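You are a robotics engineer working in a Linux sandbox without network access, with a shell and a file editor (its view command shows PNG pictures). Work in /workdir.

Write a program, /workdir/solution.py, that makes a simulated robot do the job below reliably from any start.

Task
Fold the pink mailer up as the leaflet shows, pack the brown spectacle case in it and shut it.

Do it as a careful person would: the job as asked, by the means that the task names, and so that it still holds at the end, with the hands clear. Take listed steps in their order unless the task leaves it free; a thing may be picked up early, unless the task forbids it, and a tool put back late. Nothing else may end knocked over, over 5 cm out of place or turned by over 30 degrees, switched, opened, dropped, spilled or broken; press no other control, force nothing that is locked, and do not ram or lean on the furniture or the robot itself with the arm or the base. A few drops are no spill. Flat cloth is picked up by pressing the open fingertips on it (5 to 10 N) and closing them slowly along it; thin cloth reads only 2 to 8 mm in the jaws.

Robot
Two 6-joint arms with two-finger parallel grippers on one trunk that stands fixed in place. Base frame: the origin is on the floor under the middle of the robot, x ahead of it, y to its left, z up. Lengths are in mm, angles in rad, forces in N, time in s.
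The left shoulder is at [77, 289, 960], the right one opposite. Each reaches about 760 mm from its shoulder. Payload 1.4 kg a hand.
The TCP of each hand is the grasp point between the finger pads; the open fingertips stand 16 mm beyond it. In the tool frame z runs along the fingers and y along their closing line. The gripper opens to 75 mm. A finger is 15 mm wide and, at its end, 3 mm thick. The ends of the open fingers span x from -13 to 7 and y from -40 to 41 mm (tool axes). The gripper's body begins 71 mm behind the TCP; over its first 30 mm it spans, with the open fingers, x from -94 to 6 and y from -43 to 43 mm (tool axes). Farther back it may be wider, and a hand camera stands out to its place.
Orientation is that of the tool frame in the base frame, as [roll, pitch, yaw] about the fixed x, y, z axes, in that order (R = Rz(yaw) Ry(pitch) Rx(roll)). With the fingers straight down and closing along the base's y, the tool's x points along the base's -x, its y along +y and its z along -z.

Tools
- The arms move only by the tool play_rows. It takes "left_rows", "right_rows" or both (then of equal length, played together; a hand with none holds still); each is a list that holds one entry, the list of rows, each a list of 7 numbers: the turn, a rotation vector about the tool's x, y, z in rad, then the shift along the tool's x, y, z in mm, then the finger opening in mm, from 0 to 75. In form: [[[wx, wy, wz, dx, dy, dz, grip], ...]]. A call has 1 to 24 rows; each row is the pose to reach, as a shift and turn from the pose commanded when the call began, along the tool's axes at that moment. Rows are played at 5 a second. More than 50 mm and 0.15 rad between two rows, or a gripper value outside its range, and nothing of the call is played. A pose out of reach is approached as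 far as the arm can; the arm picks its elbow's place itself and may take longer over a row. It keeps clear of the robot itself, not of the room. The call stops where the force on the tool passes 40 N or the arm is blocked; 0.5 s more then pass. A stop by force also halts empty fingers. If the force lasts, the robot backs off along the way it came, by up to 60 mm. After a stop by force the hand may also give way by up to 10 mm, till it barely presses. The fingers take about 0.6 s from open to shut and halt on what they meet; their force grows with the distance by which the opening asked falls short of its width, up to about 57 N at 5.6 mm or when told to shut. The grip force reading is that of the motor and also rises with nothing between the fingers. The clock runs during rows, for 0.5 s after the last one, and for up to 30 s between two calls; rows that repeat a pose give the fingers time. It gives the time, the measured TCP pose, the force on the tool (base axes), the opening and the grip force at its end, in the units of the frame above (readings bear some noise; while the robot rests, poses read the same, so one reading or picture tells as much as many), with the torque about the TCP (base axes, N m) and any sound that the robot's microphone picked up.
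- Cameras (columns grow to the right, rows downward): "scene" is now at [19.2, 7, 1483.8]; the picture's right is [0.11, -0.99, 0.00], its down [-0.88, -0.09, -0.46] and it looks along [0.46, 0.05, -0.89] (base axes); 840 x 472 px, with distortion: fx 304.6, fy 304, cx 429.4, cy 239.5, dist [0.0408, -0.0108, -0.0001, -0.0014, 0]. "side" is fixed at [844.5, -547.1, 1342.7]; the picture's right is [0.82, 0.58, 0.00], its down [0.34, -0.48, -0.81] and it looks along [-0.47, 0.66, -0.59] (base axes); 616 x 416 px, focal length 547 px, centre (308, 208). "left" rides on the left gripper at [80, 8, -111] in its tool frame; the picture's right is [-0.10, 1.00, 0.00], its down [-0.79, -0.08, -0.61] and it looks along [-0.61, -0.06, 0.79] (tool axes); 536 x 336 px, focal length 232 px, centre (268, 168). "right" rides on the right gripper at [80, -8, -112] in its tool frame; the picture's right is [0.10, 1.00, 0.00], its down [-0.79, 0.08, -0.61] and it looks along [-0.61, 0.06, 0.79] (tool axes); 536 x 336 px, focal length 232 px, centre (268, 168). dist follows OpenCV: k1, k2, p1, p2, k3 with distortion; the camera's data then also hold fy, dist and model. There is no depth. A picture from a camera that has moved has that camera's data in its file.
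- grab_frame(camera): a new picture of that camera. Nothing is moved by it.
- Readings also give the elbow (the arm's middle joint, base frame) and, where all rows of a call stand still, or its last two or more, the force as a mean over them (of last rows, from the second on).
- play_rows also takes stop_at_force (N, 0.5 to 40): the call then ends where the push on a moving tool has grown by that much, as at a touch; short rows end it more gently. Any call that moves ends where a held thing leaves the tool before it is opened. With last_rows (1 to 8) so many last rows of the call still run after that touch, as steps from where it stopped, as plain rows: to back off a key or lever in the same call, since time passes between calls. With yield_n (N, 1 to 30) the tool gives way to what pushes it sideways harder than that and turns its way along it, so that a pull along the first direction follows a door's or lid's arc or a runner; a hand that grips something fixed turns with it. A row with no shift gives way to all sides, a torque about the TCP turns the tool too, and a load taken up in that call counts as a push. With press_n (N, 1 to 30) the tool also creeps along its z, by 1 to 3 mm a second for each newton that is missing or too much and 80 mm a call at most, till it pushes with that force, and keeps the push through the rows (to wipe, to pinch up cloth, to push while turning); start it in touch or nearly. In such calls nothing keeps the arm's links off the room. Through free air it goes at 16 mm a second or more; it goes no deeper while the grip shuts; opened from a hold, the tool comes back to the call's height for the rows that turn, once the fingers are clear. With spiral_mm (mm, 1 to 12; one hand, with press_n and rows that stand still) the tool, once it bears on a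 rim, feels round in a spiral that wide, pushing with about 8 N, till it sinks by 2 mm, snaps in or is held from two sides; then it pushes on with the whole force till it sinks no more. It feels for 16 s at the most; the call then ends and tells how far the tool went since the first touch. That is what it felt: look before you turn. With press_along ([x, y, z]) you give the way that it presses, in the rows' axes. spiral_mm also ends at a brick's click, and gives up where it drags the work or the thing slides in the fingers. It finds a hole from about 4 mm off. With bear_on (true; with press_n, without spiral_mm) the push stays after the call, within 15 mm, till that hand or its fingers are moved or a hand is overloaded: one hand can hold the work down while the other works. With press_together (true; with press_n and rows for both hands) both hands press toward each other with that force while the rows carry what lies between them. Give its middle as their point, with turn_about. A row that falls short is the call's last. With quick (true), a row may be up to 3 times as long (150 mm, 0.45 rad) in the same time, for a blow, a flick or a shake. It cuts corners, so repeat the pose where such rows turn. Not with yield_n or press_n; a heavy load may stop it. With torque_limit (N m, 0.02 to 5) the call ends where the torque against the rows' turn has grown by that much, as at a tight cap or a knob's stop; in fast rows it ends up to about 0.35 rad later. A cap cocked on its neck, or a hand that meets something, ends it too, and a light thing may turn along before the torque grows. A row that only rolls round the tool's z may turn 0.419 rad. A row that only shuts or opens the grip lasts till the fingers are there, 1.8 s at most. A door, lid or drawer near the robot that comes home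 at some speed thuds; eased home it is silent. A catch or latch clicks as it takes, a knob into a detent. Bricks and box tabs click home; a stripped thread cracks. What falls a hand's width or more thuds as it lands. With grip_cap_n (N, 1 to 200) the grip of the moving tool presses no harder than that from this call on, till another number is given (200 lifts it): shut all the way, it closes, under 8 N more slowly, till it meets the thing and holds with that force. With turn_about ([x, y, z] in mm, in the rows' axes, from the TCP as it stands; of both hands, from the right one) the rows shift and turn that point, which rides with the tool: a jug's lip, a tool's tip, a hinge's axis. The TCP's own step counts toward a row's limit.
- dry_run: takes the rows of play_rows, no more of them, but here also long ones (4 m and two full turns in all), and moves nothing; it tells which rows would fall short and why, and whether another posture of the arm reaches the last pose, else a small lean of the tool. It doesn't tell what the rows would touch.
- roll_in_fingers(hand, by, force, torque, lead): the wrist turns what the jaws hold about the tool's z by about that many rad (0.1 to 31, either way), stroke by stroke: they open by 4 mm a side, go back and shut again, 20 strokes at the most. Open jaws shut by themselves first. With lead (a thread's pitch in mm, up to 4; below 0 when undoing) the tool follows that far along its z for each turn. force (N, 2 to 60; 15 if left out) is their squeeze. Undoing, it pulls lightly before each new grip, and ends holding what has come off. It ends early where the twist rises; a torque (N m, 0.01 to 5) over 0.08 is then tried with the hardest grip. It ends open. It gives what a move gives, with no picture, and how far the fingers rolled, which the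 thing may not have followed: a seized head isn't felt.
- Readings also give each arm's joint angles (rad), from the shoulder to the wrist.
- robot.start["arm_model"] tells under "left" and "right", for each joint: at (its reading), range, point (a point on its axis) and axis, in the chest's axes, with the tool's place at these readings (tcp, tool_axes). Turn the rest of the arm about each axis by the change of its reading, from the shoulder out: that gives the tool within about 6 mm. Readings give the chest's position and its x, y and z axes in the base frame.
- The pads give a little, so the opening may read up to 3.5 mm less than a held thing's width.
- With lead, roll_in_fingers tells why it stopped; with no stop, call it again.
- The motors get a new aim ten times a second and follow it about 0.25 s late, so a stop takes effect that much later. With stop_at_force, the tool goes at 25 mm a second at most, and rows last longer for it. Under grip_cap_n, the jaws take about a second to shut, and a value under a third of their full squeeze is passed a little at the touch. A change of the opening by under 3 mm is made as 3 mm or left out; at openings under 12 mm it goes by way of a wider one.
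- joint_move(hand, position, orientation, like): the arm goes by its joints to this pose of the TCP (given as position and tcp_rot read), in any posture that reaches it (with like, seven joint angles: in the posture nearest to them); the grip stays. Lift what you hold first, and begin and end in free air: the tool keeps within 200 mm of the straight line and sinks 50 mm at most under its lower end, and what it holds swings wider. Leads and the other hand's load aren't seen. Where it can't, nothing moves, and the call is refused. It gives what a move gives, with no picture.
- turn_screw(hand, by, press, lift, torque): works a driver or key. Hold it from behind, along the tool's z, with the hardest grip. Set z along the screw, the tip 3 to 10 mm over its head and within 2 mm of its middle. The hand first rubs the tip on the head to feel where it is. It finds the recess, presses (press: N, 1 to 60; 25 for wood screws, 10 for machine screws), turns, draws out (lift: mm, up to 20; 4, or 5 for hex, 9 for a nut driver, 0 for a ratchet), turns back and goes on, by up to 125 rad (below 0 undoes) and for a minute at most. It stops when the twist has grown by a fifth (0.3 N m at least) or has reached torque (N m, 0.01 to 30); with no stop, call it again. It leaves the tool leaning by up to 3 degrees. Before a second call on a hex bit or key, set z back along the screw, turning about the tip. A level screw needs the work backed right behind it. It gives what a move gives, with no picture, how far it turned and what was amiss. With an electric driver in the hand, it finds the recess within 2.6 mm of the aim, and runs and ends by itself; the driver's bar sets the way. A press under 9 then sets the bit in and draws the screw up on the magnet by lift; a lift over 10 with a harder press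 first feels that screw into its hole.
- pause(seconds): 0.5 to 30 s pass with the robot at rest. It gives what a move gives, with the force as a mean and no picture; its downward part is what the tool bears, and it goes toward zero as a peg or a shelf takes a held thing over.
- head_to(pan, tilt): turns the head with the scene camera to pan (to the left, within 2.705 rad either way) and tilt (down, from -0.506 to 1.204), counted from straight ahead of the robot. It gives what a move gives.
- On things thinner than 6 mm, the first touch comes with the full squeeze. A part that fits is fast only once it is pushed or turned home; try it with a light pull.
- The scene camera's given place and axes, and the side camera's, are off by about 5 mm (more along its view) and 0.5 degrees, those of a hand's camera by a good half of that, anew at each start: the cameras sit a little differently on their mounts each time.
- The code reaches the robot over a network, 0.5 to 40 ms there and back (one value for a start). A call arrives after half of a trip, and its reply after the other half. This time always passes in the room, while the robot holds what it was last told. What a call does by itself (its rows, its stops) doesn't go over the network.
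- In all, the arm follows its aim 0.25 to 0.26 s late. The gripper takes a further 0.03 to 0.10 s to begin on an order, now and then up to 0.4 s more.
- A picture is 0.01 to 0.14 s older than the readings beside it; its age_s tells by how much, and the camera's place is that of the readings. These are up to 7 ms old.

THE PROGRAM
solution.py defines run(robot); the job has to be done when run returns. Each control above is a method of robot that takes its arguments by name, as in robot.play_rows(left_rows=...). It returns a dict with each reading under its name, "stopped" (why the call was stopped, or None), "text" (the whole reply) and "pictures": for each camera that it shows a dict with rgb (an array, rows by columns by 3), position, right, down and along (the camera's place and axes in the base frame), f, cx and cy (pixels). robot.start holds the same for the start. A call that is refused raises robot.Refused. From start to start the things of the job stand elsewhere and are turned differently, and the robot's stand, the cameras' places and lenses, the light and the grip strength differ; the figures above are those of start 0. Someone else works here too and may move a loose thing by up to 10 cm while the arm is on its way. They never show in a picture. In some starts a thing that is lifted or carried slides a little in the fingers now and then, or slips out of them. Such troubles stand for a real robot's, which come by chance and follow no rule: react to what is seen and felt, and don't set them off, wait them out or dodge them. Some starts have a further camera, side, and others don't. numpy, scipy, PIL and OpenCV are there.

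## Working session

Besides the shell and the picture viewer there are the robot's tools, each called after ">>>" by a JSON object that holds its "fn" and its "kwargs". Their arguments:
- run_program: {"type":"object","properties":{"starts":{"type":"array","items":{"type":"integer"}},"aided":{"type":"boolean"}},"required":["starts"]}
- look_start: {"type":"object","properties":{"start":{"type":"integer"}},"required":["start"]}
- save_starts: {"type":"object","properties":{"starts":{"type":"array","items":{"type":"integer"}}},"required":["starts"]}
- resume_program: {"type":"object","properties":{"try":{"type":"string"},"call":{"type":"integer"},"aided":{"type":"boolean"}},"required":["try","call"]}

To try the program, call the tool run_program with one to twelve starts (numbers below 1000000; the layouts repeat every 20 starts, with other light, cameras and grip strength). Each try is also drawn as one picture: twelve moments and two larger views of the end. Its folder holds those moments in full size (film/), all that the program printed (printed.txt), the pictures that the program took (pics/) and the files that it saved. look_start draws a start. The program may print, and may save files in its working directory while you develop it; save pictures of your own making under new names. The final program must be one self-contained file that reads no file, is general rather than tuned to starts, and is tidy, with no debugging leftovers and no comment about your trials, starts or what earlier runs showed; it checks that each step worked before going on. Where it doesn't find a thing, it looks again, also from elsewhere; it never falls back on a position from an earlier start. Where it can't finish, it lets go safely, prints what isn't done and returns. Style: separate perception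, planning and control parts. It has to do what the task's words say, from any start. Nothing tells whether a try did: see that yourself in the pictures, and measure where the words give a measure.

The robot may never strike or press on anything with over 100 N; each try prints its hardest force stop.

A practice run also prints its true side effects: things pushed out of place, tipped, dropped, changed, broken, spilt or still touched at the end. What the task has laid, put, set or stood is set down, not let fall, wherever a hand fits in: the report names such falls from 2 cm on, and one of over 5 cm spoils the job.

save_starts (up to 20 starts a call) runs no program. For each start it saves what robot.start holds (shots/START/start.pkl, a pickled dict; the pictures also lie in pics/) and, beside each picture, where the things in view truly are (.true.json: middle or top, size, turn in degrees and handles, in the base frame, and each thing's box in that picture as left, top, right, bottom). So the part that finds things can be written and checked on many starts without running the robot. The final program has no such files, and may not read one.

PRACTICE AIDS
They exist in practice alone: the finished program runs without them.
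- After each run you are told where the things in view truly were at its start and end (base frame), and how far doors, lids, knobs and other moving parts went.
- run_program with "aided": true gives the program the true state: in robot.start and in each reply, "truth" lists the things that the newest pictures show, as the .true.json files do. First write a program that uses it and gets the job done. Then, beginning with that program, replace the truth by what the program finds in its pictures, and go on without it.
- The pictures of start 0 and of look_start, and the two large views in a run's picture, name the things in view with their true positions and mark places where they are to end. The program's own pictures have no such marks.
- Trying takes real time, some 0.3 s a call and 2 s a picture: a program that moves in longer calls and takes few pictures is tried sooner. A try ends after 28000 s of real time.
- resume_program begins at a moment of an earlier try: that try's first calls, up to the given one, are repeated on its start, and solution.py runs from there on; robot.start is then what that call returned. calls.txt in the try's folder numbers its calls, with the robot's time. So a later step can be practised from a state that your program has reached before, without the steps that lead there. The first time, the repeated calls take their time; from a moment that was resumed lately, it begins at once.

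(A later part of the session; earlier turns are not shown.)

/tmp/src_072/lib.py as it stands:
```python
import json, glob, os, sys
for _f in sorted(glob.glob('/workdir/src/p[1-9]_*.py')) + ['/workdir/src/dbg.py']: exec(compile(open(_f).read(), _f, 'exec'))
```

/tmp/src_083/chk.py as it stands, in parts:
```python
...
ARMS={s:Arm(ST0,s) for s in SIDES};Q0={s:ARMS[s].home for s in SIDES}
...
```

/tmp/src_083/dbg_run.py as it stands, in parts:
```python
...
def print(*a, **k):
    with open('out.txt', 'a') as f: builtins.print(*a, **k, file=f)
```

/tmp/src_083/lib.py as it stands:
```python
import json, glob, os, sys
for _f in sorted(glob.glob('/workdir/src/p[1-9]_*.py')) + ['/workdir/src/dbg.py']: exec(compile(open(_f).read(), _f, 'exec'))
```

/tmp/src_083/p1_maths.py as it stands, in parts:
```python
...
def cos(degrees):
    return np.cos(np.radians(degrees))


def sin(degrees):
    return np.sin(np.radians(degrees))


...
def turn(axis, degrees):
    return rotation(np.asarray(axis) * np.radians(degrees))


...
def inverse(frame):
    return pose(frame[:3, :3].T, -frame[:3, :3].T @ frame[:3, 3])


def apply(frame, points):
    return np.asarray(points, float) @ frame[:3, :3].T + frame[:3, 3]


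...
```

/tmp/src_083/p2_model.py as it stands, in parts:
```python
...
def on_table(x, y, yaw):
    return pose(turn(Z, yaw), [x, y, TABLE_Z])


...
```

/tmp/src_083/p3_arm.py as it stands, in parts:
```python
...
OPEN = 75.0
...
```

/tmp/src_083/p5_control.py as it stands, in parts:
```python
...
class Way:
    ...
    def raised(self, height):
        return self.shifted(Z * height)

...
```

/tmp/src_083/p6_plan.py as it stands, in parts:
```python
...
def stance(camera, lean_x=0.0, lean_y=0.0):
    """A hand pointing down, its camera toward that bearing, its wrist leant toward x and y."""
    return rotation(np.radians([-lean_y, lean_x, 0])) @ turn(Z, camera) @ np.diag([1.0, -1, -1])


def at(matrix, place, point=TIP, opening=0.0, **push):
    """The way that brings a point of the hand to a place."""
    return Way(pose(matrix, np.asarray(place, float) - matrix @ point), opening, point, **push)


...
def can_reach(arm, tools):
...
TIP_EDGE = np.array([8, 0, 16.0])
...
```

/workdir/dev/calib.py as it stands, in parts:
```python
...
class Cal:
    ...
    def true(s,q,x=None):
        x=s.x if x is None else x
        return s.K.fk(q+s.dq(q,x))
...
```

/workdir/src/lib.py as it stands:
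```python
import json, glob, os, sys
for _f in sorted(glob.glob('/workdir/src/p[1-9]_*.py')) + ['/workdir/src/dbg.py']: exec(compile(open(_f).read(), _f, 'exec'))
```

View /tmp/a.png

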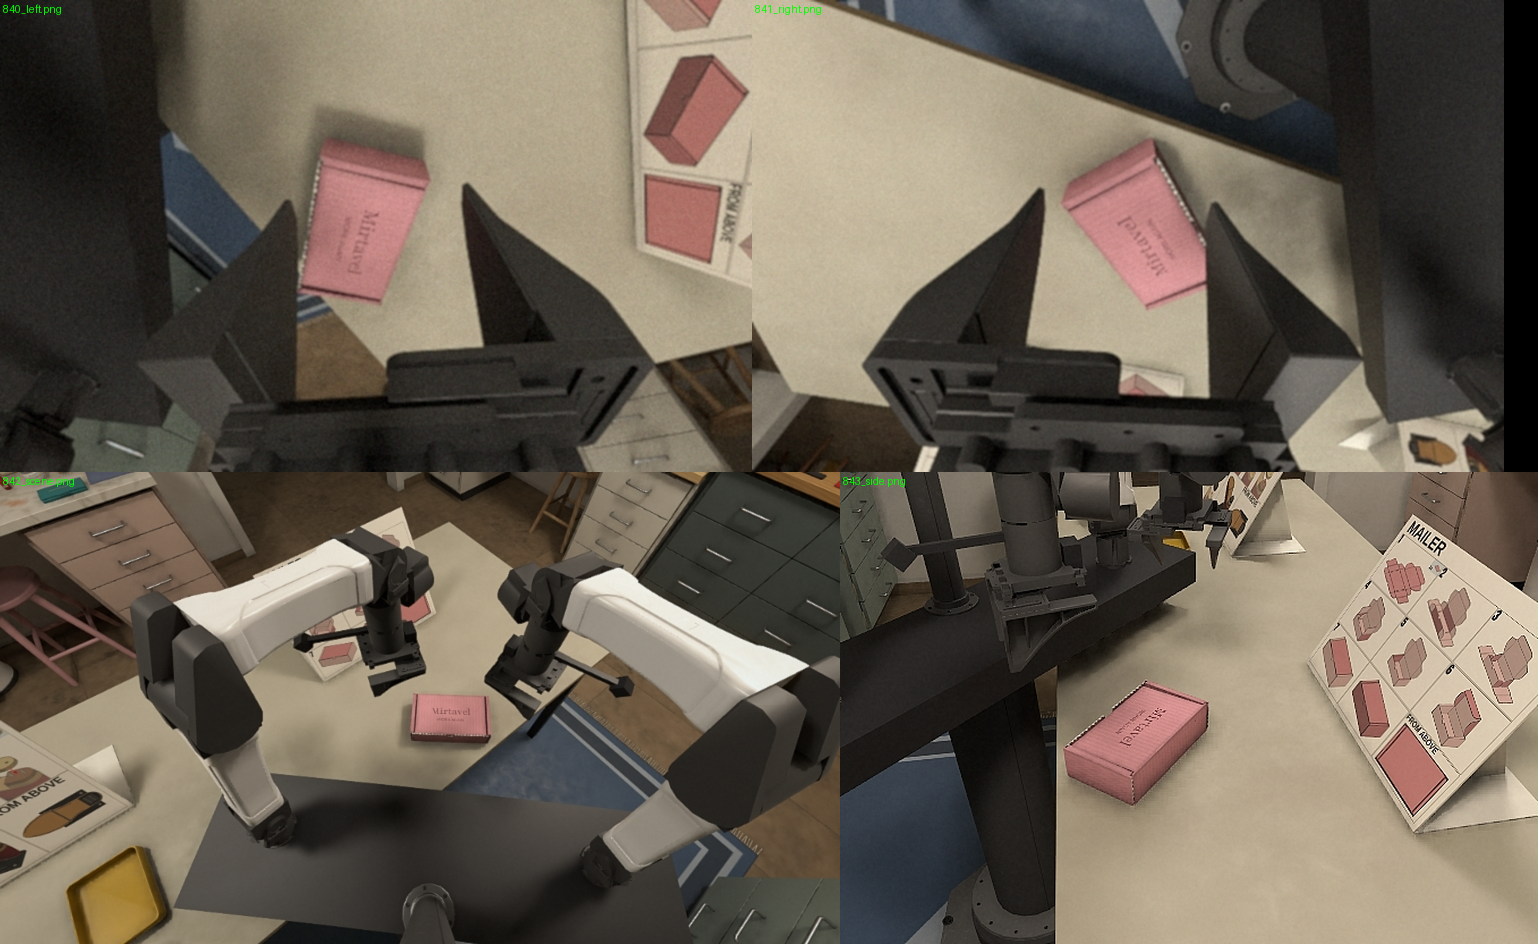

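```bash
cd /workdir; cat > /tmp/c2.py <<'E'
exec(open('/workdir/src/chk.py').read())
import json,glob
def truth(n):
    out={}
    for f in glob.glob(f'/workdir/shots/{n}/pics/*.true.json'):
        d=json.load(open(f))
        for t in (d if isinstance(d,list) else d.get('things',d)): out[t['name']]=t
    return out
def grasp(arm,case):
    end, flank = np.sign(apply(inverse(case), arm.points[1])[:2])
    options = product((0, 15, 30, 45, 55,62), (0, 5, 10), (0, 20, 40,52))
    for lean, tilt, along in sorted(options, key=lambda o: np.sum(np.divide(o, [25, 7, 25]) ** 2)):
        matrix = turn(X, -flank * tilt) @ stance(90 - 90 * end, end * lean)
        way = at(matrix, [end * along, 0, 5 + 40 * sin(tilt)], opening=OPEN)
        if can_reach(arm, [case @ way.raised(45).tool, case @ way.tool]): return lean,tilt,along
def hook(arm,case):
    home=apply(inverse(case), arm.points[1]);end, flank = np.sign(home[:2])
    for lean,skew,along in sorted(product((20,30,40,50,56,62),(0,10,20),(0,15)),key=lambda o: np.sum(np.divide(o, [25, 10, 15]) ** 2)):
        t=90*flank-skew*end*flank
        way=at(stance(t,lean*cos(t),lean*sin(t)),[end*along,-flank*(32+37*sin(skew)),16],TIP_EDGE,OPEN)
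        if can_reach(arm, [case @ way.raised(35).tool, case @ way.tool]): return lean,skew,along
for n in range(20):
    T=truth(n);c=T['brown spectacle case'];m=T['pink mailer'];case=on_table(*c['centre'][:2],c['yaw'])
    print(n,m['centre'][:2],m['yaw'],c['centre'][:2],c['yaw'],'inblank',apply(inverse(on_table(*m['centre'][:2],m['yaw'])),case[:3,3])[:2].round(),*[f'{s[0]}G{grasp(ARMS[s],case)} {s[0]}H{hook(ARMS[s],case)}' for s in ('right','left')])
E
python3 /tmp/c2.py
```

```text
0 [401.0, 27.0] -80.0 [606.0, -123.0] -175.0 inblank [183. 176.] rG(30, 0, 0) rH(40, 10, 15) lG(55, 5, 20) lH(62, 20, 15)
1 [473.0, 84.0] -68.0 [722.0, -31.0] -129.0 inblank [200. 188.] rG(55, 5, 20) rHNone lGNone lHNone
2 [283.0, 103.0] -9.0 [575.0, -129.0] -60.0 inblank [ 325. -183.] rG(15, 5, 0) rH(30, 0, 0) lG(45, 0, 0) lH(62, 20, 15)
3 [282.0, 93.0] -40.0 [563.0, -41.0] -128.0 inblank [301.  78.] rG(15, 0, 20) rH(40, 0, 0) lGNone lH(40, 0, 0)
4 [247.0, 118.0] -42.0 [552.0, -35.0] -73.0 inblank [329.  90.] rG(30, 5, 0) rH(30, 0, 0) lG(30, 0, 0) lH(40, 0, 15)
5 [370.0, 111.0] -59.0 [672.0, -19.0] -26.0 inblank [267. 192.] rG(62, 5, 0) rH(56, 10, 15) lG(45, 0, 20) lHNone
6 [375.0, 155.0] -53.0 [625.0, 82.0] -34.0 inblank [209. 156.] rGNone rH(56, 0, 15) lG(30, 0, 0) lH(56, 10, 15)
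7 [417.0, -6.0] -12.0 [655.0, -174.0] -77.0 inblank [ 268. -115.] rGNone rH(40, 0, 0) lGNone lHNone
8 [395.0, 85.0] -23.0 [653.0, 0.0] 94.0 inblank [271.  23.] rGNone rH(56, 0, 0) lG(62, 10, 20) lH(56, 0, 0)
9 [378.0, 250.0] -15.0 [622.0, -6.0] -87.0 inblank [ 302. -184.] rG(55, 10, 20) rH(50, 0, 0) lG(45, 10, 0) lH(50, 0, 0)
10 [360.0, 81.0] 3.0 [575.0, -42.0] -98.0 inblank [ 208. -134.] rG(30, 0, 0) rH(30, 0, 15) lG(45, 10, 0) lH(40, 0, 15)
11 [357.0, 98.0] -26.0 [621.0, -10.0] 158.0 inblank [285.  19.] rG(45, 5, 0) rH(50, 0, 0) lG(45, 0, 0) lH(62, 20, 15)
12 [407.0, 110.0] -17.0 [624.0, -93.0] -149.0 inblank [ 267. -131.] rG(30, 0, 0) rH(56, 10, 15) lGNone lH(62, 0, 0)
13 [273.0, 143.0] -55.0 [574.0, -26.0] -160.0 inblank [311. 150.] rG(30, 0, 0) rH(50, 10, 15) lG(30, 5, 20) lH(40, 0, 15)
14 [319.0, 26.0] -57.0 [522.0, -162.0] 66.0 inblank [268.  68.] rG(0, 0, 0) rH(20, 0, 0) lGNone lH(50, 0, 0)
15 [379.0, 56.0] -73.0 [670.0, -82.0] 114.0 inblank [217. 238.] rGNone rH(50, 0, 0) lG(62, 5, 20) lHNone
16 [252.0, 124.0] -47.0 [535.0, 34.0] -141.0 inblank [259. 146.] rG(30, 0, 0) rH(40, 20, 15) lG(15, 5, 0) lH(30, 0, 0)
17 [371.0, 5.0] -69.0 [553.0, -136.0] 60.0 inblank [197. 119.] rG(15, 0, 0) rH(20, 0, 0) lGNone lH(50, 0, 0)
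18 [421.0, -32.0] -55.0 [726.0, -75.0] 23.0 inblank [210. 225.] rG(45, 5, 20) rHNone lGNone lHNone
19 [254.0, 58.0] -42.0 [520.0, -126.0] -69.0 inblank [321.  41.] rG(0, 0, 0) rH(20, 0, 0) lG(30, 5, 20) lH(50, 10, 15)
```

```bash
cd /workdir/src; wc -l *.py; cat p1_maths.py p2_model.py p3_arm.py
```

```text
    78 chk.py
   102 dbg.py
     4 dbg_run.py
    54 dry.py
     2 lib.py
    86 p1_maths.py
   126 p2_model.py
    91 p3_arm.py
   305 p4_vision.py
   209 p5_control.py
   506 p6_plan.py
   123 p7_job.py
   349 p8_steps.py
    18 x_a.py
     6 x_b.py
    24 x_cal.py
  2083 total
"""Fold a roll-end mailer, pack a spectacle case in it and shut it, with two arms.

Lengths are in mm, forces in N; angles are in degrees, but for the joints (rad).
The mailer's frame has its origin on the table under the middle of the base,
x toward the mailer's right, y toward its lid and z up.
"""
import re
from itertools import product

import cv2
import numpy as np
from scipy.ndimage import binary_fill_holes, distance_transform_edt, map_coordinates
from scipy.optimize import least_squares
from scipy.spatial.transform import Rotation

# ------------------------------------------------------------------ maths

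X, Y, Z = np.eye(3)


def unit(v):
    v = np.asarray(v, float)
    return v / np.linalg.norm(v)


def cos(degrees):
    return np.cos(np.radians(degrees))


def sin(degrees):
    return np.sin(np.radians(degrees))


def rotation(vector):
    """The matrix of a rotation vector in rad."""
    return cv2.Rodrigues(np.asarray(vector, float))[0]


def turn(axis, degrees):
    return rotation(np.asarray(axis) * np.radians(degrees))


def rotation_vector(matrix):
    return Rotation.from_matrix(matrix).as_rotvec()


def pose(matrix, position):
    result = np.eye(4)
    result[:3, :3], result[:3, 3] = matrix, position
    return result


def inverse(frame):
    return pose(frame[:3, :3].T, -frame[:3, :3].T @ frame[:3, 3])


def apply(frame, points):
    return np.asarray(points, float) @ frame[:3, :3].T + frame[:3, 3]


def nudge(change):
    """The pose for a turn (three values in degrees) and a shift (three values)."""
    return pose(rotation(np.radians(change[:3])), change[3:6])


def difference(a, b):
    """The nudge that leads from pose a to pose b."""
    step = inverse(a) @ b
    return np.r_[np.degrees(rotation_vector(step[:3, :3])), step[:3, 3]]


def between(a, b, share):
    return a @ nudge(difference(a, b) * share)


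def bearing(vector):
    return np.degrees(np.arctan2(vector[1], vector[0]))


def heading(frame):
    return bearing(frame[:3, 0])


def wrap(degrees):
    return (degrees + 180) % 360 - 180


# ------------------------------------------------------------------ the mailer

TABLE_Z = 740.0
BOARD = 2.8


def on_table(x, y, yaw):
    return pose(turn(Z, yaw), [x, y, TABLE_Z])


def blank_panels():
    """name: (parent, a point on the crease, way out from the crease, outline), all flat."""
    def mirrored(half):
        return half + [(-x, y) for x, y in half[::-1]]

    notch = [(10 * sin(a), -108 + 10 * cos(a)) for a in (15, 40, 65, 90)]
    tuck = [(84, 217.5), (84, 242), (82, 251), (77, 257.5), (70, 261.5), (62, 262.5)]
    ear = [(95, 58.5), (146, 59), (149, 62), (149, 90), (137, 98), (124, 104), (95, 106.5)]
    wing = [(87.5, 110.5), (100, 115), (111, 124), (124, 142), (130.5, 159), (130.5, 196),
            (87.5, 211)]
    panels = {
        "base": (None, 0 * X, 0 * X, mirrored([(98, -56.5), (98, 56.5)])),
        "front": ("base", -56.5 * Y, -Y, mirrored(notch + [(95, -108), (95, -56.5)])),
        "back": ("base", 56.5 * Y, Y, mirrored([(95, 56.5), (95, 107.5)])),
        "lid": ("back", 107.5 * Y, Y, mirrored([(87.5, 107.5), (87.5, 217.5)])),
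        "tuck": ("lid", 217.5 * Y, Y, mirrored(tuck)),
    }
    for side, s in (("left", -1), ("right", 1)):
        def add(name, parent, x, outline, t=1):
            outline = [(s * a, t * b) for a, b in outline][::s * t]
            panels[f"{side} {name}"] = (parent, s * x * X, s * X, outline)

        add("outer", "base", 98, [(98, -56.5), (149.5, -56.5), (149.5, 56.5), (98, 56.5)])
        add("top", f"{side} outer", 149.5, [(149.5, -55), (156.5, -54), (156.5, 54), (149.5, 55)])
        add("inner", f"{side} top", 156.5,
            [(156.5, -54), (206.5, -51.5), (206.5, 51.5), (156.5, 54)])
        add("front ear", "front", 95, ear, -1)
        add("back ear", "back", 95, ear)
        add("wing", "lid", 87.5, wing)
    return panels


PANELS = blank_panels()
NAMES = list(PANELS)
CASE = np.array([150, 52, 32.0])
BLANK_REACH = 280


def panel_poses(angles):
    """Takes each panel's flat coordinates (z from mid-board) into the mailer's frame."""
    poses = {"base": pose(np.eye(3), Z * BOARD / 2)}
    for name, (parent, crease, out, _) in PANELS.items():
        if parent:
            fold = turn((out[1], -out[0], 0), angles.get(name, 0))
            poses[name] = poses[parent] @ pose(fold, crease - fold @ crease)
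    return np.array(list(poses.values()))


def crease_lines(poses):
    """A point on each panel's crease and the axis that it folds about, in the poses' frame."""
    points = np.array([apply(p, panel[1]) for p, panel in zip(poses, PANELS.values())])
    axes = np.array([p[:3, :3] @ np.cross(panel[2], Z) for p, panel in zip(poses, PANELS.values())])
    return points, axes


def carries(name, other):
    """Whether folding the first panel moves the other one."""
    return other is not None and (other == name or carries(name, PANELS[other][0]))


CARRIES = np.array([[carries(name, other) for other in NAMES] for name in NAMES])


def crease_moment(name, angle, rest):
    """About what it takes (N mm) to hold a crease at an angle; it keeps a set past 9 degrees."""
    stiffness = 5.5 if name in ("front", "back") else 3 if name in ("lid", "tuck") else 1.2
    return stiffness * (angle - max(rest, 0.545 * (angle - 9)))


def blank_map():
    """The flat blank at 2 px a mm, each panel drawn with its index, -1 around it."""
    labels = np.full((4 * BLANK_REACH,) * 2, -1, np.int32)
    for index, panel in enumerate(PANELS.values()):
        corners = np.round((np.array(panel[3]) + BLANK_REACH) * 2).astype(np.int32)
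        cv2.fillPoly(labels, [corners], index)
    return labels


def blank_edges():
    """Points along every panel's outline: panel index, place and outward normal."""
    indices, points, normals = [], [], []
    for index, panel in enumerate(PANELS.values()):
        corners = np.c_[panel[3], np.zeros(len(panel[3]))]
        for a, b in zip(corners, np.roll(corners, -1, 0)):
            count = max(1, int(np.linalg.norm(b - a) / 4))
            for share in (np.arange(count) + 0.5) / count:
                indices.append(index)
                points.append(a + (b - a) * share)
                normals.append(unit(np.cross(b - a, Z)))
    return np.array(indices), np.array(points), np.array(normals)


BLANK_MAP = blank_map()
EDGE_PANEL, EDGE_POINT, EDGE_NORMAL = blank_edges()


def panel_at(points):
    """The panel index at flat coordinates, -1 off the blank."""
    cells = np.clip(np.round((points[..., :2] + BLANK_REACH) * 2), 0, len(BLANK_MAP) - 1)
    cells = cells.astype(int)
    return BLANK_MAP[cells[..., 1], cells[..., 0]]


def first_hit(poses, eye, points):
    """For sight lines from the eye through the points: the first panel met, or -1."""
    nearest, hit = np.full(len(points), np.inf), np.full(len(points), -1)
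    for index, frame in enumerate(poses):
        local = inverse(frame)
        start = apply(local, eye)
        way = apply(local, points) - start
        depth = (np.sign(start[2]) * BOARD / 2 - start[2]) / np.where(way[:, 2] == 0, 1e-9, way[:, 2])
        met = (depth > 0) & (depth < nearest) & (panel_at(start + way * depth[:, None]) == index)
        nearest[met], hit[met] = depth[met], index
    return hit


# ------------------------------------------------------------------ the arms' model

SIDES = {"left": 1, "right": -1}
OPEN = 75.0
TIP = np.array([2.0, 0, 16])
APEXES = np.array([[4.3, -40.2, 16], [4.3, 40.2, 16]])
STIFFNESS = np.array([80, 80, 80, 10, 10, 10.0])
BACKLASH = np.radians([0.14, 0.05, 0.03, 0.04, 0.07, 0.05])


class Arm:
    """Kinematics of one arm, with the errors that its own camera has shown."""
    JOINTS = [0, 1, 3, 4, 5, 6]
    ERROR_SPREAD = np.array([0.8, 0.8, 0.8, 2, 2, 4, 0.3, 0.3, 0.3, 2, 2, 4])

    def __init__(self, start, side):
        model = start["arm_model"][side]
        chest = pose(np.array(start["chest axes"]).T, start["chest position"])
        self.side = side
        self.home = np.array(model["at"])[self.JOINTS]
        self.limits = np.array(model["range"])[self.JOINTS].T + [[0.05], [-0.05]]
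        self.points = apply(chest, np.array(model["point"])[self.JOINTS])
        self.axes = [unit(chest[:3, :3] @ model["axis"][j]) for j in self.JOINTS]
        tool = Rotation.from_matrix(np.array(model["tool_axes"]).T).as_matrix()
        self.tool = chest @ pose(tool, model["tcp"])
        self.errors = np.zeros(len(self.ERROR_SPREAD))
        self.mount = inverse(read_pose(start, side)) @ camera_pose(start["pictures"][side])

    def chain(self, joints):
        """The tool's pose, and a point on each joint's axis with its direction."""
        frame, points, axes = np.eye(4), [], []
        for point, axis, angle in zip(self.points, self.axes, joints - self.home):
            points.append(apply(frame, point))
            axes.append(frame[:3, :3] @ axis)
            step = rotation(axis * angle)
            frame = frame @ pose(step, point - step @ point)
        return frame @ self.tool, np.array(points), np.array(axes)

    def jacobian(self, joints):
        frame, points, axes = self.chain(joints)
        return frame, np.vstack([np.cross(axes, frame[:3, 3] - points).T, axes.T])

    def true_pose(self, joints):
        return self.chain(joints + np.radians(self.errors[:6]))[0]

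    def true_mount(self):
        return self.mount @ nudge(self.errors[6:])

    def true_camera(self, joints):
        return self.true_pose(joints) @ self.true_mount()

    def solve(self, goal, joints, true=True):
        """The joint readings nearest to the given ones for a pose, and by how much they miss."""
        weights = np.array([1, 1, 1, 200, 200, 200.0])
        for _ in range(40):
            frame, jacobian = self.jacobian(joints + true * np.radians(self.errors[:6]))
            miss = weights * np.r_[goal[:3, 3] - frame[:3, 3],
                                   rotation_vector(goal[:3, :3] @ frame[:3, :3].T)]
            if np.linalg.norm(miss) < 0.05:
                break
            jacobian = jacobian * weights[:, None]
            step = np.linalg.solve(jacobian.T @ jacobian + 25 * np.eye(6), jacobian.T @ miss)
            joints = np.clip(joints + step * min(1, 0.4 / np.abs(step).max()), *self.limits)
        return joints, np.linalg.norm(miss)

    def read_joints(self, reading):
        joints = np.array(reading[f"{self.side}_joint angles"])[self.JOINTS]
        return self.solve(read_pose(reading, self.side), joints, true=False)[0]


def read_pose(reading, side):
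    return pose(Rotation.from_euler("xyz", reading[f"{side}_tcp_rot"]).as_matrix(),
                reading[f"{side}_position"])


def camera_pose(picture):
    axes = np.c_[picture["right"], picture["down"], picture["along"]]
    return pose(Rotation.from_matrix(axes).as_matrix(), picture["position"])


def finger_corners(side, opening):
    """The hull of one finger in the tool's frame; side is +1 or -1 along its y."""
    sections = ((16, -2, 2.5), (0, -15, 6), (-20, -33, 14), (-40, -59, 22), (-56, -92, 28))
    return np.array([(x, side * (opening / 2 + y), z)
                     for z, back, thick in sections for x in (back, 8) for y in (0, thick)])


PALM = np.array([(x, y, z) for x in (-100, 10) for y in (-45, 45) for z in (-56, -90)])
CAMERA_BODY = np.array([(x, y, z) for x in (55, 100) for y in (-30, 30) for z in (-84, -135)])
```

```bash
cd /workdir/src; cat p4_vision.py
```

```text
# ------------------------------------------------------------------ perception


def image_of(picture, points):
    """The pixels at which points in the camera's frame show."""
    depth = np.maximum(points[..., 2], 1)
    x, y = points[..., 0] / depth, points[..., 1] / depth
    if "dist" in picture:
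        k1, k2, p1, p2 = picture["dist"][:4]
        r2 = np.minimum(x * x + y * y, 4)
        gain = 1 + k1 * r2 + k2 * r2 * r2
        x, y = (x * gain + 2 * p1 * x * y + p2 * (r2 + 2 * x * x),
                y * gain + p1 * (r2 + 2 * y * y) + 2 * p2 * x * y)
    return np.stack([picture["cx"] + picture["f"] * x,
                     picture["cy"] + picture.get("fy", picture["f"]) * y], -1) - 0.5


class View:
    """One picture with its camera."""

    def __init__(self, picture, camera, table_colour=None):
        self.picture, self.camera, self.slack = picture, camera, np.full(6, 1e-3)
        self.rgb = cv2.GaussianBlur(picture["rgb"].astype(np.float32), (0, 0), 0.7) + 4
        self.chroma = np.log(self.rgb[..., [0, 2]] / self.rgb[..., [1]])
        self.free = np.ones(self.rgb.shape[:2], np.uint8)
        self.table_colour = self.find_table_colour() if table_colour is None else table_colour
        red, blue = np.moveaxis(self.chroma - self.table_colour, -1, 0)
        self.red, self.blue = red, blue
        self.pink = np.clip(np.minimum(red / 0.2, blue / 0.13), 0, 1).astype(np.float32)
        dark = (self.rgb[..., 1] < 0.4 * np.percentile(self.rgb[..., 1], 90)) & (red < 0.15)
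        dark = cv2.morphologyEx(dark.astype(np.uint8), cv2.MORPH_OPEN, np.ones((5, 5)))
        self.free[cv2.dilate(dark, np.ones((3, 3))) > 0] = 0

    def project(self, points):
        return image_of(self.picture, apply(inverse(self.camera), points))

    def hide(self, points):
        """Leaves out the part of the picture that the hull of the points covers."""
        local = apply(inverse(self.camera), points)
        local = local[local[:, 2] > 10]
        if len(local) > 2:
            hull = cv2.convexHull(np.round(image_of(self.picture, local)).astype(np.int32))
            cv2.fillConvexPoly(self.free, hull, 0)
            cv2.polylines(self.free, [hull], True, 0, 7)

    @staticmethod
    def sample(image, pixels, outside=0.0):
        return map_coordinates(image, [pixels[..., 1], pixels[..., 0]], order=1, cval=outside)

    def from_above(self, image, height=0.0):
        """The image as a map of the table, one cell for each point of GRID."""
        return self.sample(image.astype(np.float32), self.project(GRID + Z * height))

    def find_table_colour(self):
        green = self.from_above(self.rgb[..., 1])
        lit = green > 0.6 * np.percentile(green[green > 0], 90)
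        colours = np.stack([self.from_above(self.chroma[..., k])[lit] for k in (0, 1)], -1)
        colours = colours[np.abs(colours - [0.06, -0.14]).max(1) < 0.16]
        return np.median(colours, 0)


CELL = 4.0
GRID = np.stack(np.meshgrid(np.arange(-100, 1000, CELL), np.arange(-560, 700, CELL), [TABLE_Z],
                            indexing="ij"), -1)[:, :, 0]


def cell_of(points):
    return (points[..., :2] - GRID[0, 0, :2]) / CELL


def find_blank(view, yaws=range(-180, 180, 3)):
    """Matches the flat blank's shape on the table: its frame and the share of it that is seen."""
    pink = view.from_above(view.pink * view.free, BOARD)
    bare = view.from_above((np.hypot(view.red, view.blue) < 0.1) & (view.rgb[..., 1] > 70)
                           & (view.free > 0), BOARD)
    span = np.arange(-BLANK_REACH - 20, BLANK_REACH + 21, CELL)
    around = np.stack(np.meshgrid(span, span, [0], indexing="ij"), -1)[:, :, 0]
    best = (-np.inf, None)
    for yaw in yaws:
        inside = (panel_at(around @ turn(Z, yaw)) >= 0).astype(np.float32)
        ring = cv2.dilate(inside, np.ones((11, 11))) - inside
        score = (cv2.filter2D(pink, -1, inside - ring, borderType=cv2.BORDER_CONSTANT)
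                 - cv2.filter2D(bare, -1, inside, borderType=cv2.BORDER_CONSTANT)) / inside.sum()
        if score.max() > best[0]:
            x, y, _ = GRID[np.unravel_index(score.argmax(), score.shape)]
            best = (score.max(), on_table(x, y, yaw))
    return best[1], best[0]


class Outline:
    """The mailer's edges that a view should show, for a guess at its frame and angles."""

    def __init__(self, view, frame, angles):
        poses = panel_poses(angles)
        eye = apply(inverse(frame), view.camera[:3, 3])
        facing = np.sign([apply(inverse(p), eye)[2] for p in poses])
        flat = EDGE_POINT + Z * BOARD / 2 * facing[EDGE_PANEL, None]

        def place(points):
            return place_points(poses, EDGE_PANEL, points)

        def show(points):
            return view.project(apply(frame, place(points)))

        pixels = show(flat)
        along = show(flat + 0.5 * np.cross(Z, EDGE_NORMAL)) - pixels
        normals = along[:, ::-1] * [1, -1] / (np.linalg.norm(along, axis=1)[:, None] + 1e-9)
        spread = ((show(flat + 0.5 * EDGE_NORMAL) - pixels) * normals).sum(1) * 2
        normals *= np.sign(spread)[:, None]
        mm_a_pixel = 1 / np.maximum(np.abs(spread), 0.02)[:, None]
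        ahead = apply(inverse(view.camera) @ frame, place(flat))[:, 2] > 20
        seen = (ahead & (np.abs(spread) > 0.1) & (view.sample(view.free, pixels) > 0)
                & (first_hit(poses, eye, place(flat - EDGE_NORMAL)) == EDGE_PANEL))
        behind = np.maximum(*[first_hit(poses, eye, place(flat + EDGE_NORMAL * (1 + k * mm_a_pixel)))
                              for k in (1, 3)])
        self.panel, self.flat, self.behind = EDGE_PANEL[seen], flat[seen], behind[seen]
        self.pixels, self.normals = pixels[seen], normals[seen]


def place_points(poses, panels, points):
    return np.einsum("nij,nj->ni", poses[panels, :3, :3], points) + poses[panels, :3, 3]


def find_pink_rims(view, pixels, normals, reach):
    """Along each normal, the step from pink to something else: whether found, and how far off."""
    steps = np.arange(-reach - 3, reach + 3.1, 0.5)
    line = pixels[:, None] + normals[:, None] * steps[:, None]
    pink, free = view.sample(view.pink, line), view.sample(view.free, line)
    tint = view.sample(view.rgb[..., 0] - view.rgb[..., 1] * np.exp(view.table_colour[0]), line)
    inner, outer = (pink[:, :-12] + pink[:, 2:-10]) / 2, (pink[:, 12:] + pink[:, 10:-2]) / 2
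    usable = (inner > 0.65) & (outer < 0.45) & (free[:, :-12] > 0) & (free[:, 12:] > 0)
    fall = np.maximum(tint[:, 5:-7] - tint[:, 7:-5], 0) * usable
    offsets = steps[6:-6]
    best = (fall * np.exp(-0.5 * (offsets / reach) ** 2)).argmax(1)
    fall = np.maximum(tint[:, 5:-7] - tint[:, 7:-5], 0) * (np.abs(offsets - offsets[best, None]) <= 2)
    found = usable[np.arange(len(best)), best] & (fall.max(1) > 2.5)
    return found, (fall ** 2 * offsets).sum(1) / ((fall ** 2).sum(1) + 1e-9)


class Fit:
    """Lays the mailer's outline on one or more views.

    spread is how far its frame may be off (turns, then shifts, in its own axes);
    loose names the angles to fit as well, each with how far it may be off.
    """

    def __init__(self, views, frame, angles, spread, loose=None, reaches=(16, 8, 4, 2.5)):
        self.views, self.start, self.guess, self.loose = views, frame, angles, loose or {}
        spread = np.concatenate([spread, list(self.loose.values())] + [v.slack for v in views])
        self.x = np.zeros(len(spread))
        self.place()
        for reach in reaches:
            matches = [self.match(k, reach) for k in range(len(views))]
            for _ in range(4):
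                parts = [self.misses(k, *match[:4]) for k, match in enumerate(matches)]
                miss, slopes = (np.concatenate(part) for part in zip(*parts))
                weighted = slopes.T / (max(reach / 4, 1.0) ** 2 + (2 * miss) ** 2)
                self.information = weighted @ slopes
                self.x -= np.linalg.solve(self.information + np.diag(spread ** -2.0),
                                          weighted @ miss + self.x / spread ** 2)
                self.place()
        self.share = (np.abs(miss) < 1.2).sum() / max(sum(match[4] for match in matches), 50)
        self.doubt = np.sqrt(np.diag(np.linalg.inv(self.information + np.diag(spread ** -2.0))))

    def place(self):
        frame, folds, cameras = np.split(self.x, [6, 6 + len(self.loose)])
        self.frame = self.start @ nudge(frame)
        self.angles = {**self.guess, **{name: self.guess.get(name, 0) + change
                                        for name, change in zip(self.loose, folds)}}
        self.poses = panel_poses(self.angles)
        self.cameras = [view.camera @ nudge(change)
                        for view, change in zip(self.views, cameras.reshape(-1, 6))]

    def match(self, k, reach):
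        """The outline's points that are found in a view, where, and how many were sought."""
        view = self.views[k]
        outline = Outline(view, view.camera @ inverse(self.cameras[k]) @ self.frame, self.angles)
        rim = np.flatnonzero(outline.behind < 0)
        found, offsets = find_pink_rims(view, outline.pixels[rim], outline.normals[rim], reach)
        use = rim[found]
        goals = outline.pixels[use] + outline.normals[use] * offsets[found, None]
        return outline.panel[use], outline.flat[use], goals, outline.normals[use], len(rim)

    def misses(self, k, panels, flat, goals, normals):
        """By how many pixels the matched points are off, and how that changes with the fit."""
        def off(points):
            return ((image_of(self.views[k].picture, points) - goals) * normals).sum(1)

        def twist(points, gradient):
            return np.c_[np.radians(np.cross(points, gradient)), gradient]

        points, seen_from = place_points(self.poses, panels, flat), inverse(self.cameras[k]) @ self.frame
        local = apply(seen_from, points)
        gradient = np.stack([off(local + 0.1 * e) - off(local) for e in (X, Y, Z)], -1) / 0.1
        slopes = np.zeros((len(points), len(self.x)))
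        slopes[:, :6] = twist(points, gradient @ seen_from[:3, :3])
        creases, axes = crease_lines(self.poses)
        for column, j in enumerate(map(NAMES.index, self.loose), 6):
            slopes[:, column] = CARRIES[j, panels] * np.radians(
                np.cross(points - creases[j], slopes[:, 3:6]) @ axes[j])
        first = 6 + len(self.loose) + 6 * k
        slopes[:, first:first + 6] = -twist(local, gradient)
        return off(local), slopes


def find_table(view, frame):
    """A map of how far inside the table's top each point of GRID lies."""
    green = view.from_above(view.rgb[..., 1])
    bare = view.from_above(np.hypot(view.red, view.blue) < 0.09) > 0.5
    covered = view.from_above((view.pink > 0.3) | (view.red > 0.25)) > 0.5
    top = (bare & (green > 0.55 * np.percentile(green[bare], 80))) | covered
    top = cv2.morphologyEx(top.astype(np.uint8), cv2.MORPH_CLOSE, np.ones((4, 4)))
    labels = cv2.connectedComponents(cv2.morphologyEx(top, cv2.MORPH_OPEN, np.ones((9, 9))))[1]
    top = binary_fill_holes(labels == labels[tuple(cell_of(frame[:3, 3]).astype(int))])
    return distance_transform_edt(top) * CELL


def least_margin(table, points):
    return map_coordinates(table, cell_of(points).T, order=1).min()


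def case_hull():
    """Points on the spectacle case, whose edges are rounded."""
    ball = [(cos(a) * cos(b), sin(a) * cos(b), sin(b))
            for a in range(0, 360, 30) for b in range(-90, 91, 30)]
    return np.array([Z * CASE[2] / 2 + np.sign(np.round(p, 3) + 1e-4) * (CASE / 2 - 11)
                     + np.multiply(p, 11) for p in ball])


CASE_HULL = case_hull()


def find_case(view, near=None):
    """The spectacle case's frame on the table, fitted to a brown patch; None if none fits."""
    brown = ((view.red > 0.26) & (view.blue < -0.06) & (view.free > 0)).astype(np.uint8)
    brown = cv2.morphologyEx(brown, cv2.MORPH_CLOSE, np.ones((5, 5)))
    count, labels = cv2.connectedComponents(brown)
    cells = view.sample(labels, np.round(view.project(GRID + Z * CASE[2] / 2)))
    ways = np.array([(cos(a), sin(a)) for a in range(0, 360, 10)])
    best = (np.inf, None)
    for label in range(1, count):
        spots = GRID[cells == label][:, :2]
        if not 0.6 < len(spots) * CELL ** 2 / (CASE[0] * CASE[1]) < 3:
            continue
        if near is not None and np.linalg.norm(spots.mean(0) - near[:2]) > 200:
            continue
        extent = (np.argwhere(labels == label)[:, ::-1] @ ways.T).max(0)

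        def misses(x):
            return (view.project(apply(on_table(*x), CASE_HULL)) @ ways.T).max(0) - extent

        along = np.linalg.svd(spots - spots.mean(0), full_matrices=False)[2][0]
        x = least_squares(misses, [*spots.mean(0), bearing(along)], loss="soft_l1").x
        scale = np.linalg.norm(on_table(*x)[:3, 3] - view.camera[:3, 3]) / view.picture["f"]
        miss = np.abs(misses(x)).mean() * scale
        if miss < min(best[0], 7):
            best = (miss, on_table(*x))
    return best[1]


def find_apexes(arm, pictures):
    """The pixels at which the open fingers' dark tips end in the hand's own pictures."""
    grey = np.median([picture["rgb"].mean(-1) for picture in pictures], 0)
    steps = np.stack(np.meshgrid(*[np.arange(-14, 14.1, 0.25)] * 2), -1)
    apexes = []
    for guess in image_of(pictures[0], apply(inverse(arm.mount), APEXES)):
        patch = View.sample(grey, guess + steps)
        dark = steps[patch < np.percentile(patch, [3, 70]).mean()]
        top = dark[dark[:, 1] < dark[:, 1].min() + 1.5]
        apexes.append(guess + [top[:, 0].mean(), top[:, 1].min()])
    return np.array(apexes)


class Sighting:
    """The flat blank as a hand's camera saw it."""

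    def __init__(self, joints, view, fit):
        self.joints, self.picture = joints, view.picture
        self.blank = inverse(view.camera) @ fit.frame
        doubt = (4 * np.linalg.inv(fit.information[:6, :6] + 1e-6 * np.eye(6))
                 + np.diag([0.15] * 3 + [0.7] * 3) ** 2)
        self.weight = np.linalg.cholesky(np.linalg.inv(doubt)).T


def calibrate(arms, sightings, frame):
    """Finds both arms' errors from their sightings of the blank, and returns its frame."""
    apexes = {side: find_apexes(arm, [s.picture for s in sightings[side]])
              for side, arm in arms.items()}

    def misses(x):
        now, result = frame @ nudge(np.r_[0, 0, x[:3], 0]), [x[:3] / [3, 10, 10]]
        for (side, arm), errors in zip(arms.items(), x[3:].reshape(2, -1)):
            arm.errors = errors
            tips = image_of(sightings[side][0].picture, apply(inverse(arm.true_mount()), APEXES))
            result += [errors / arm.ERROR_SPREAD, (tips - apexes[side]).ravel() / 0.5]
            result += [s.weight @ difference(s.blank, inverse(arm.true_camera(s.joints)) @ now)
                       for s in sightings[side]]
        return np.concatenate(result)

    guess = np.zeros(3 + 2 * len(Arm.ERROR_SPREAD))
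    best = least_squares(misses, guess, loss="soft_l1", f_scale=2, max_nfev=15).x
    return frame @ nudge(np.r_[0, 0, best[:3], 0]), np.sqrt(np.mean(misses(best) ** 2))
```

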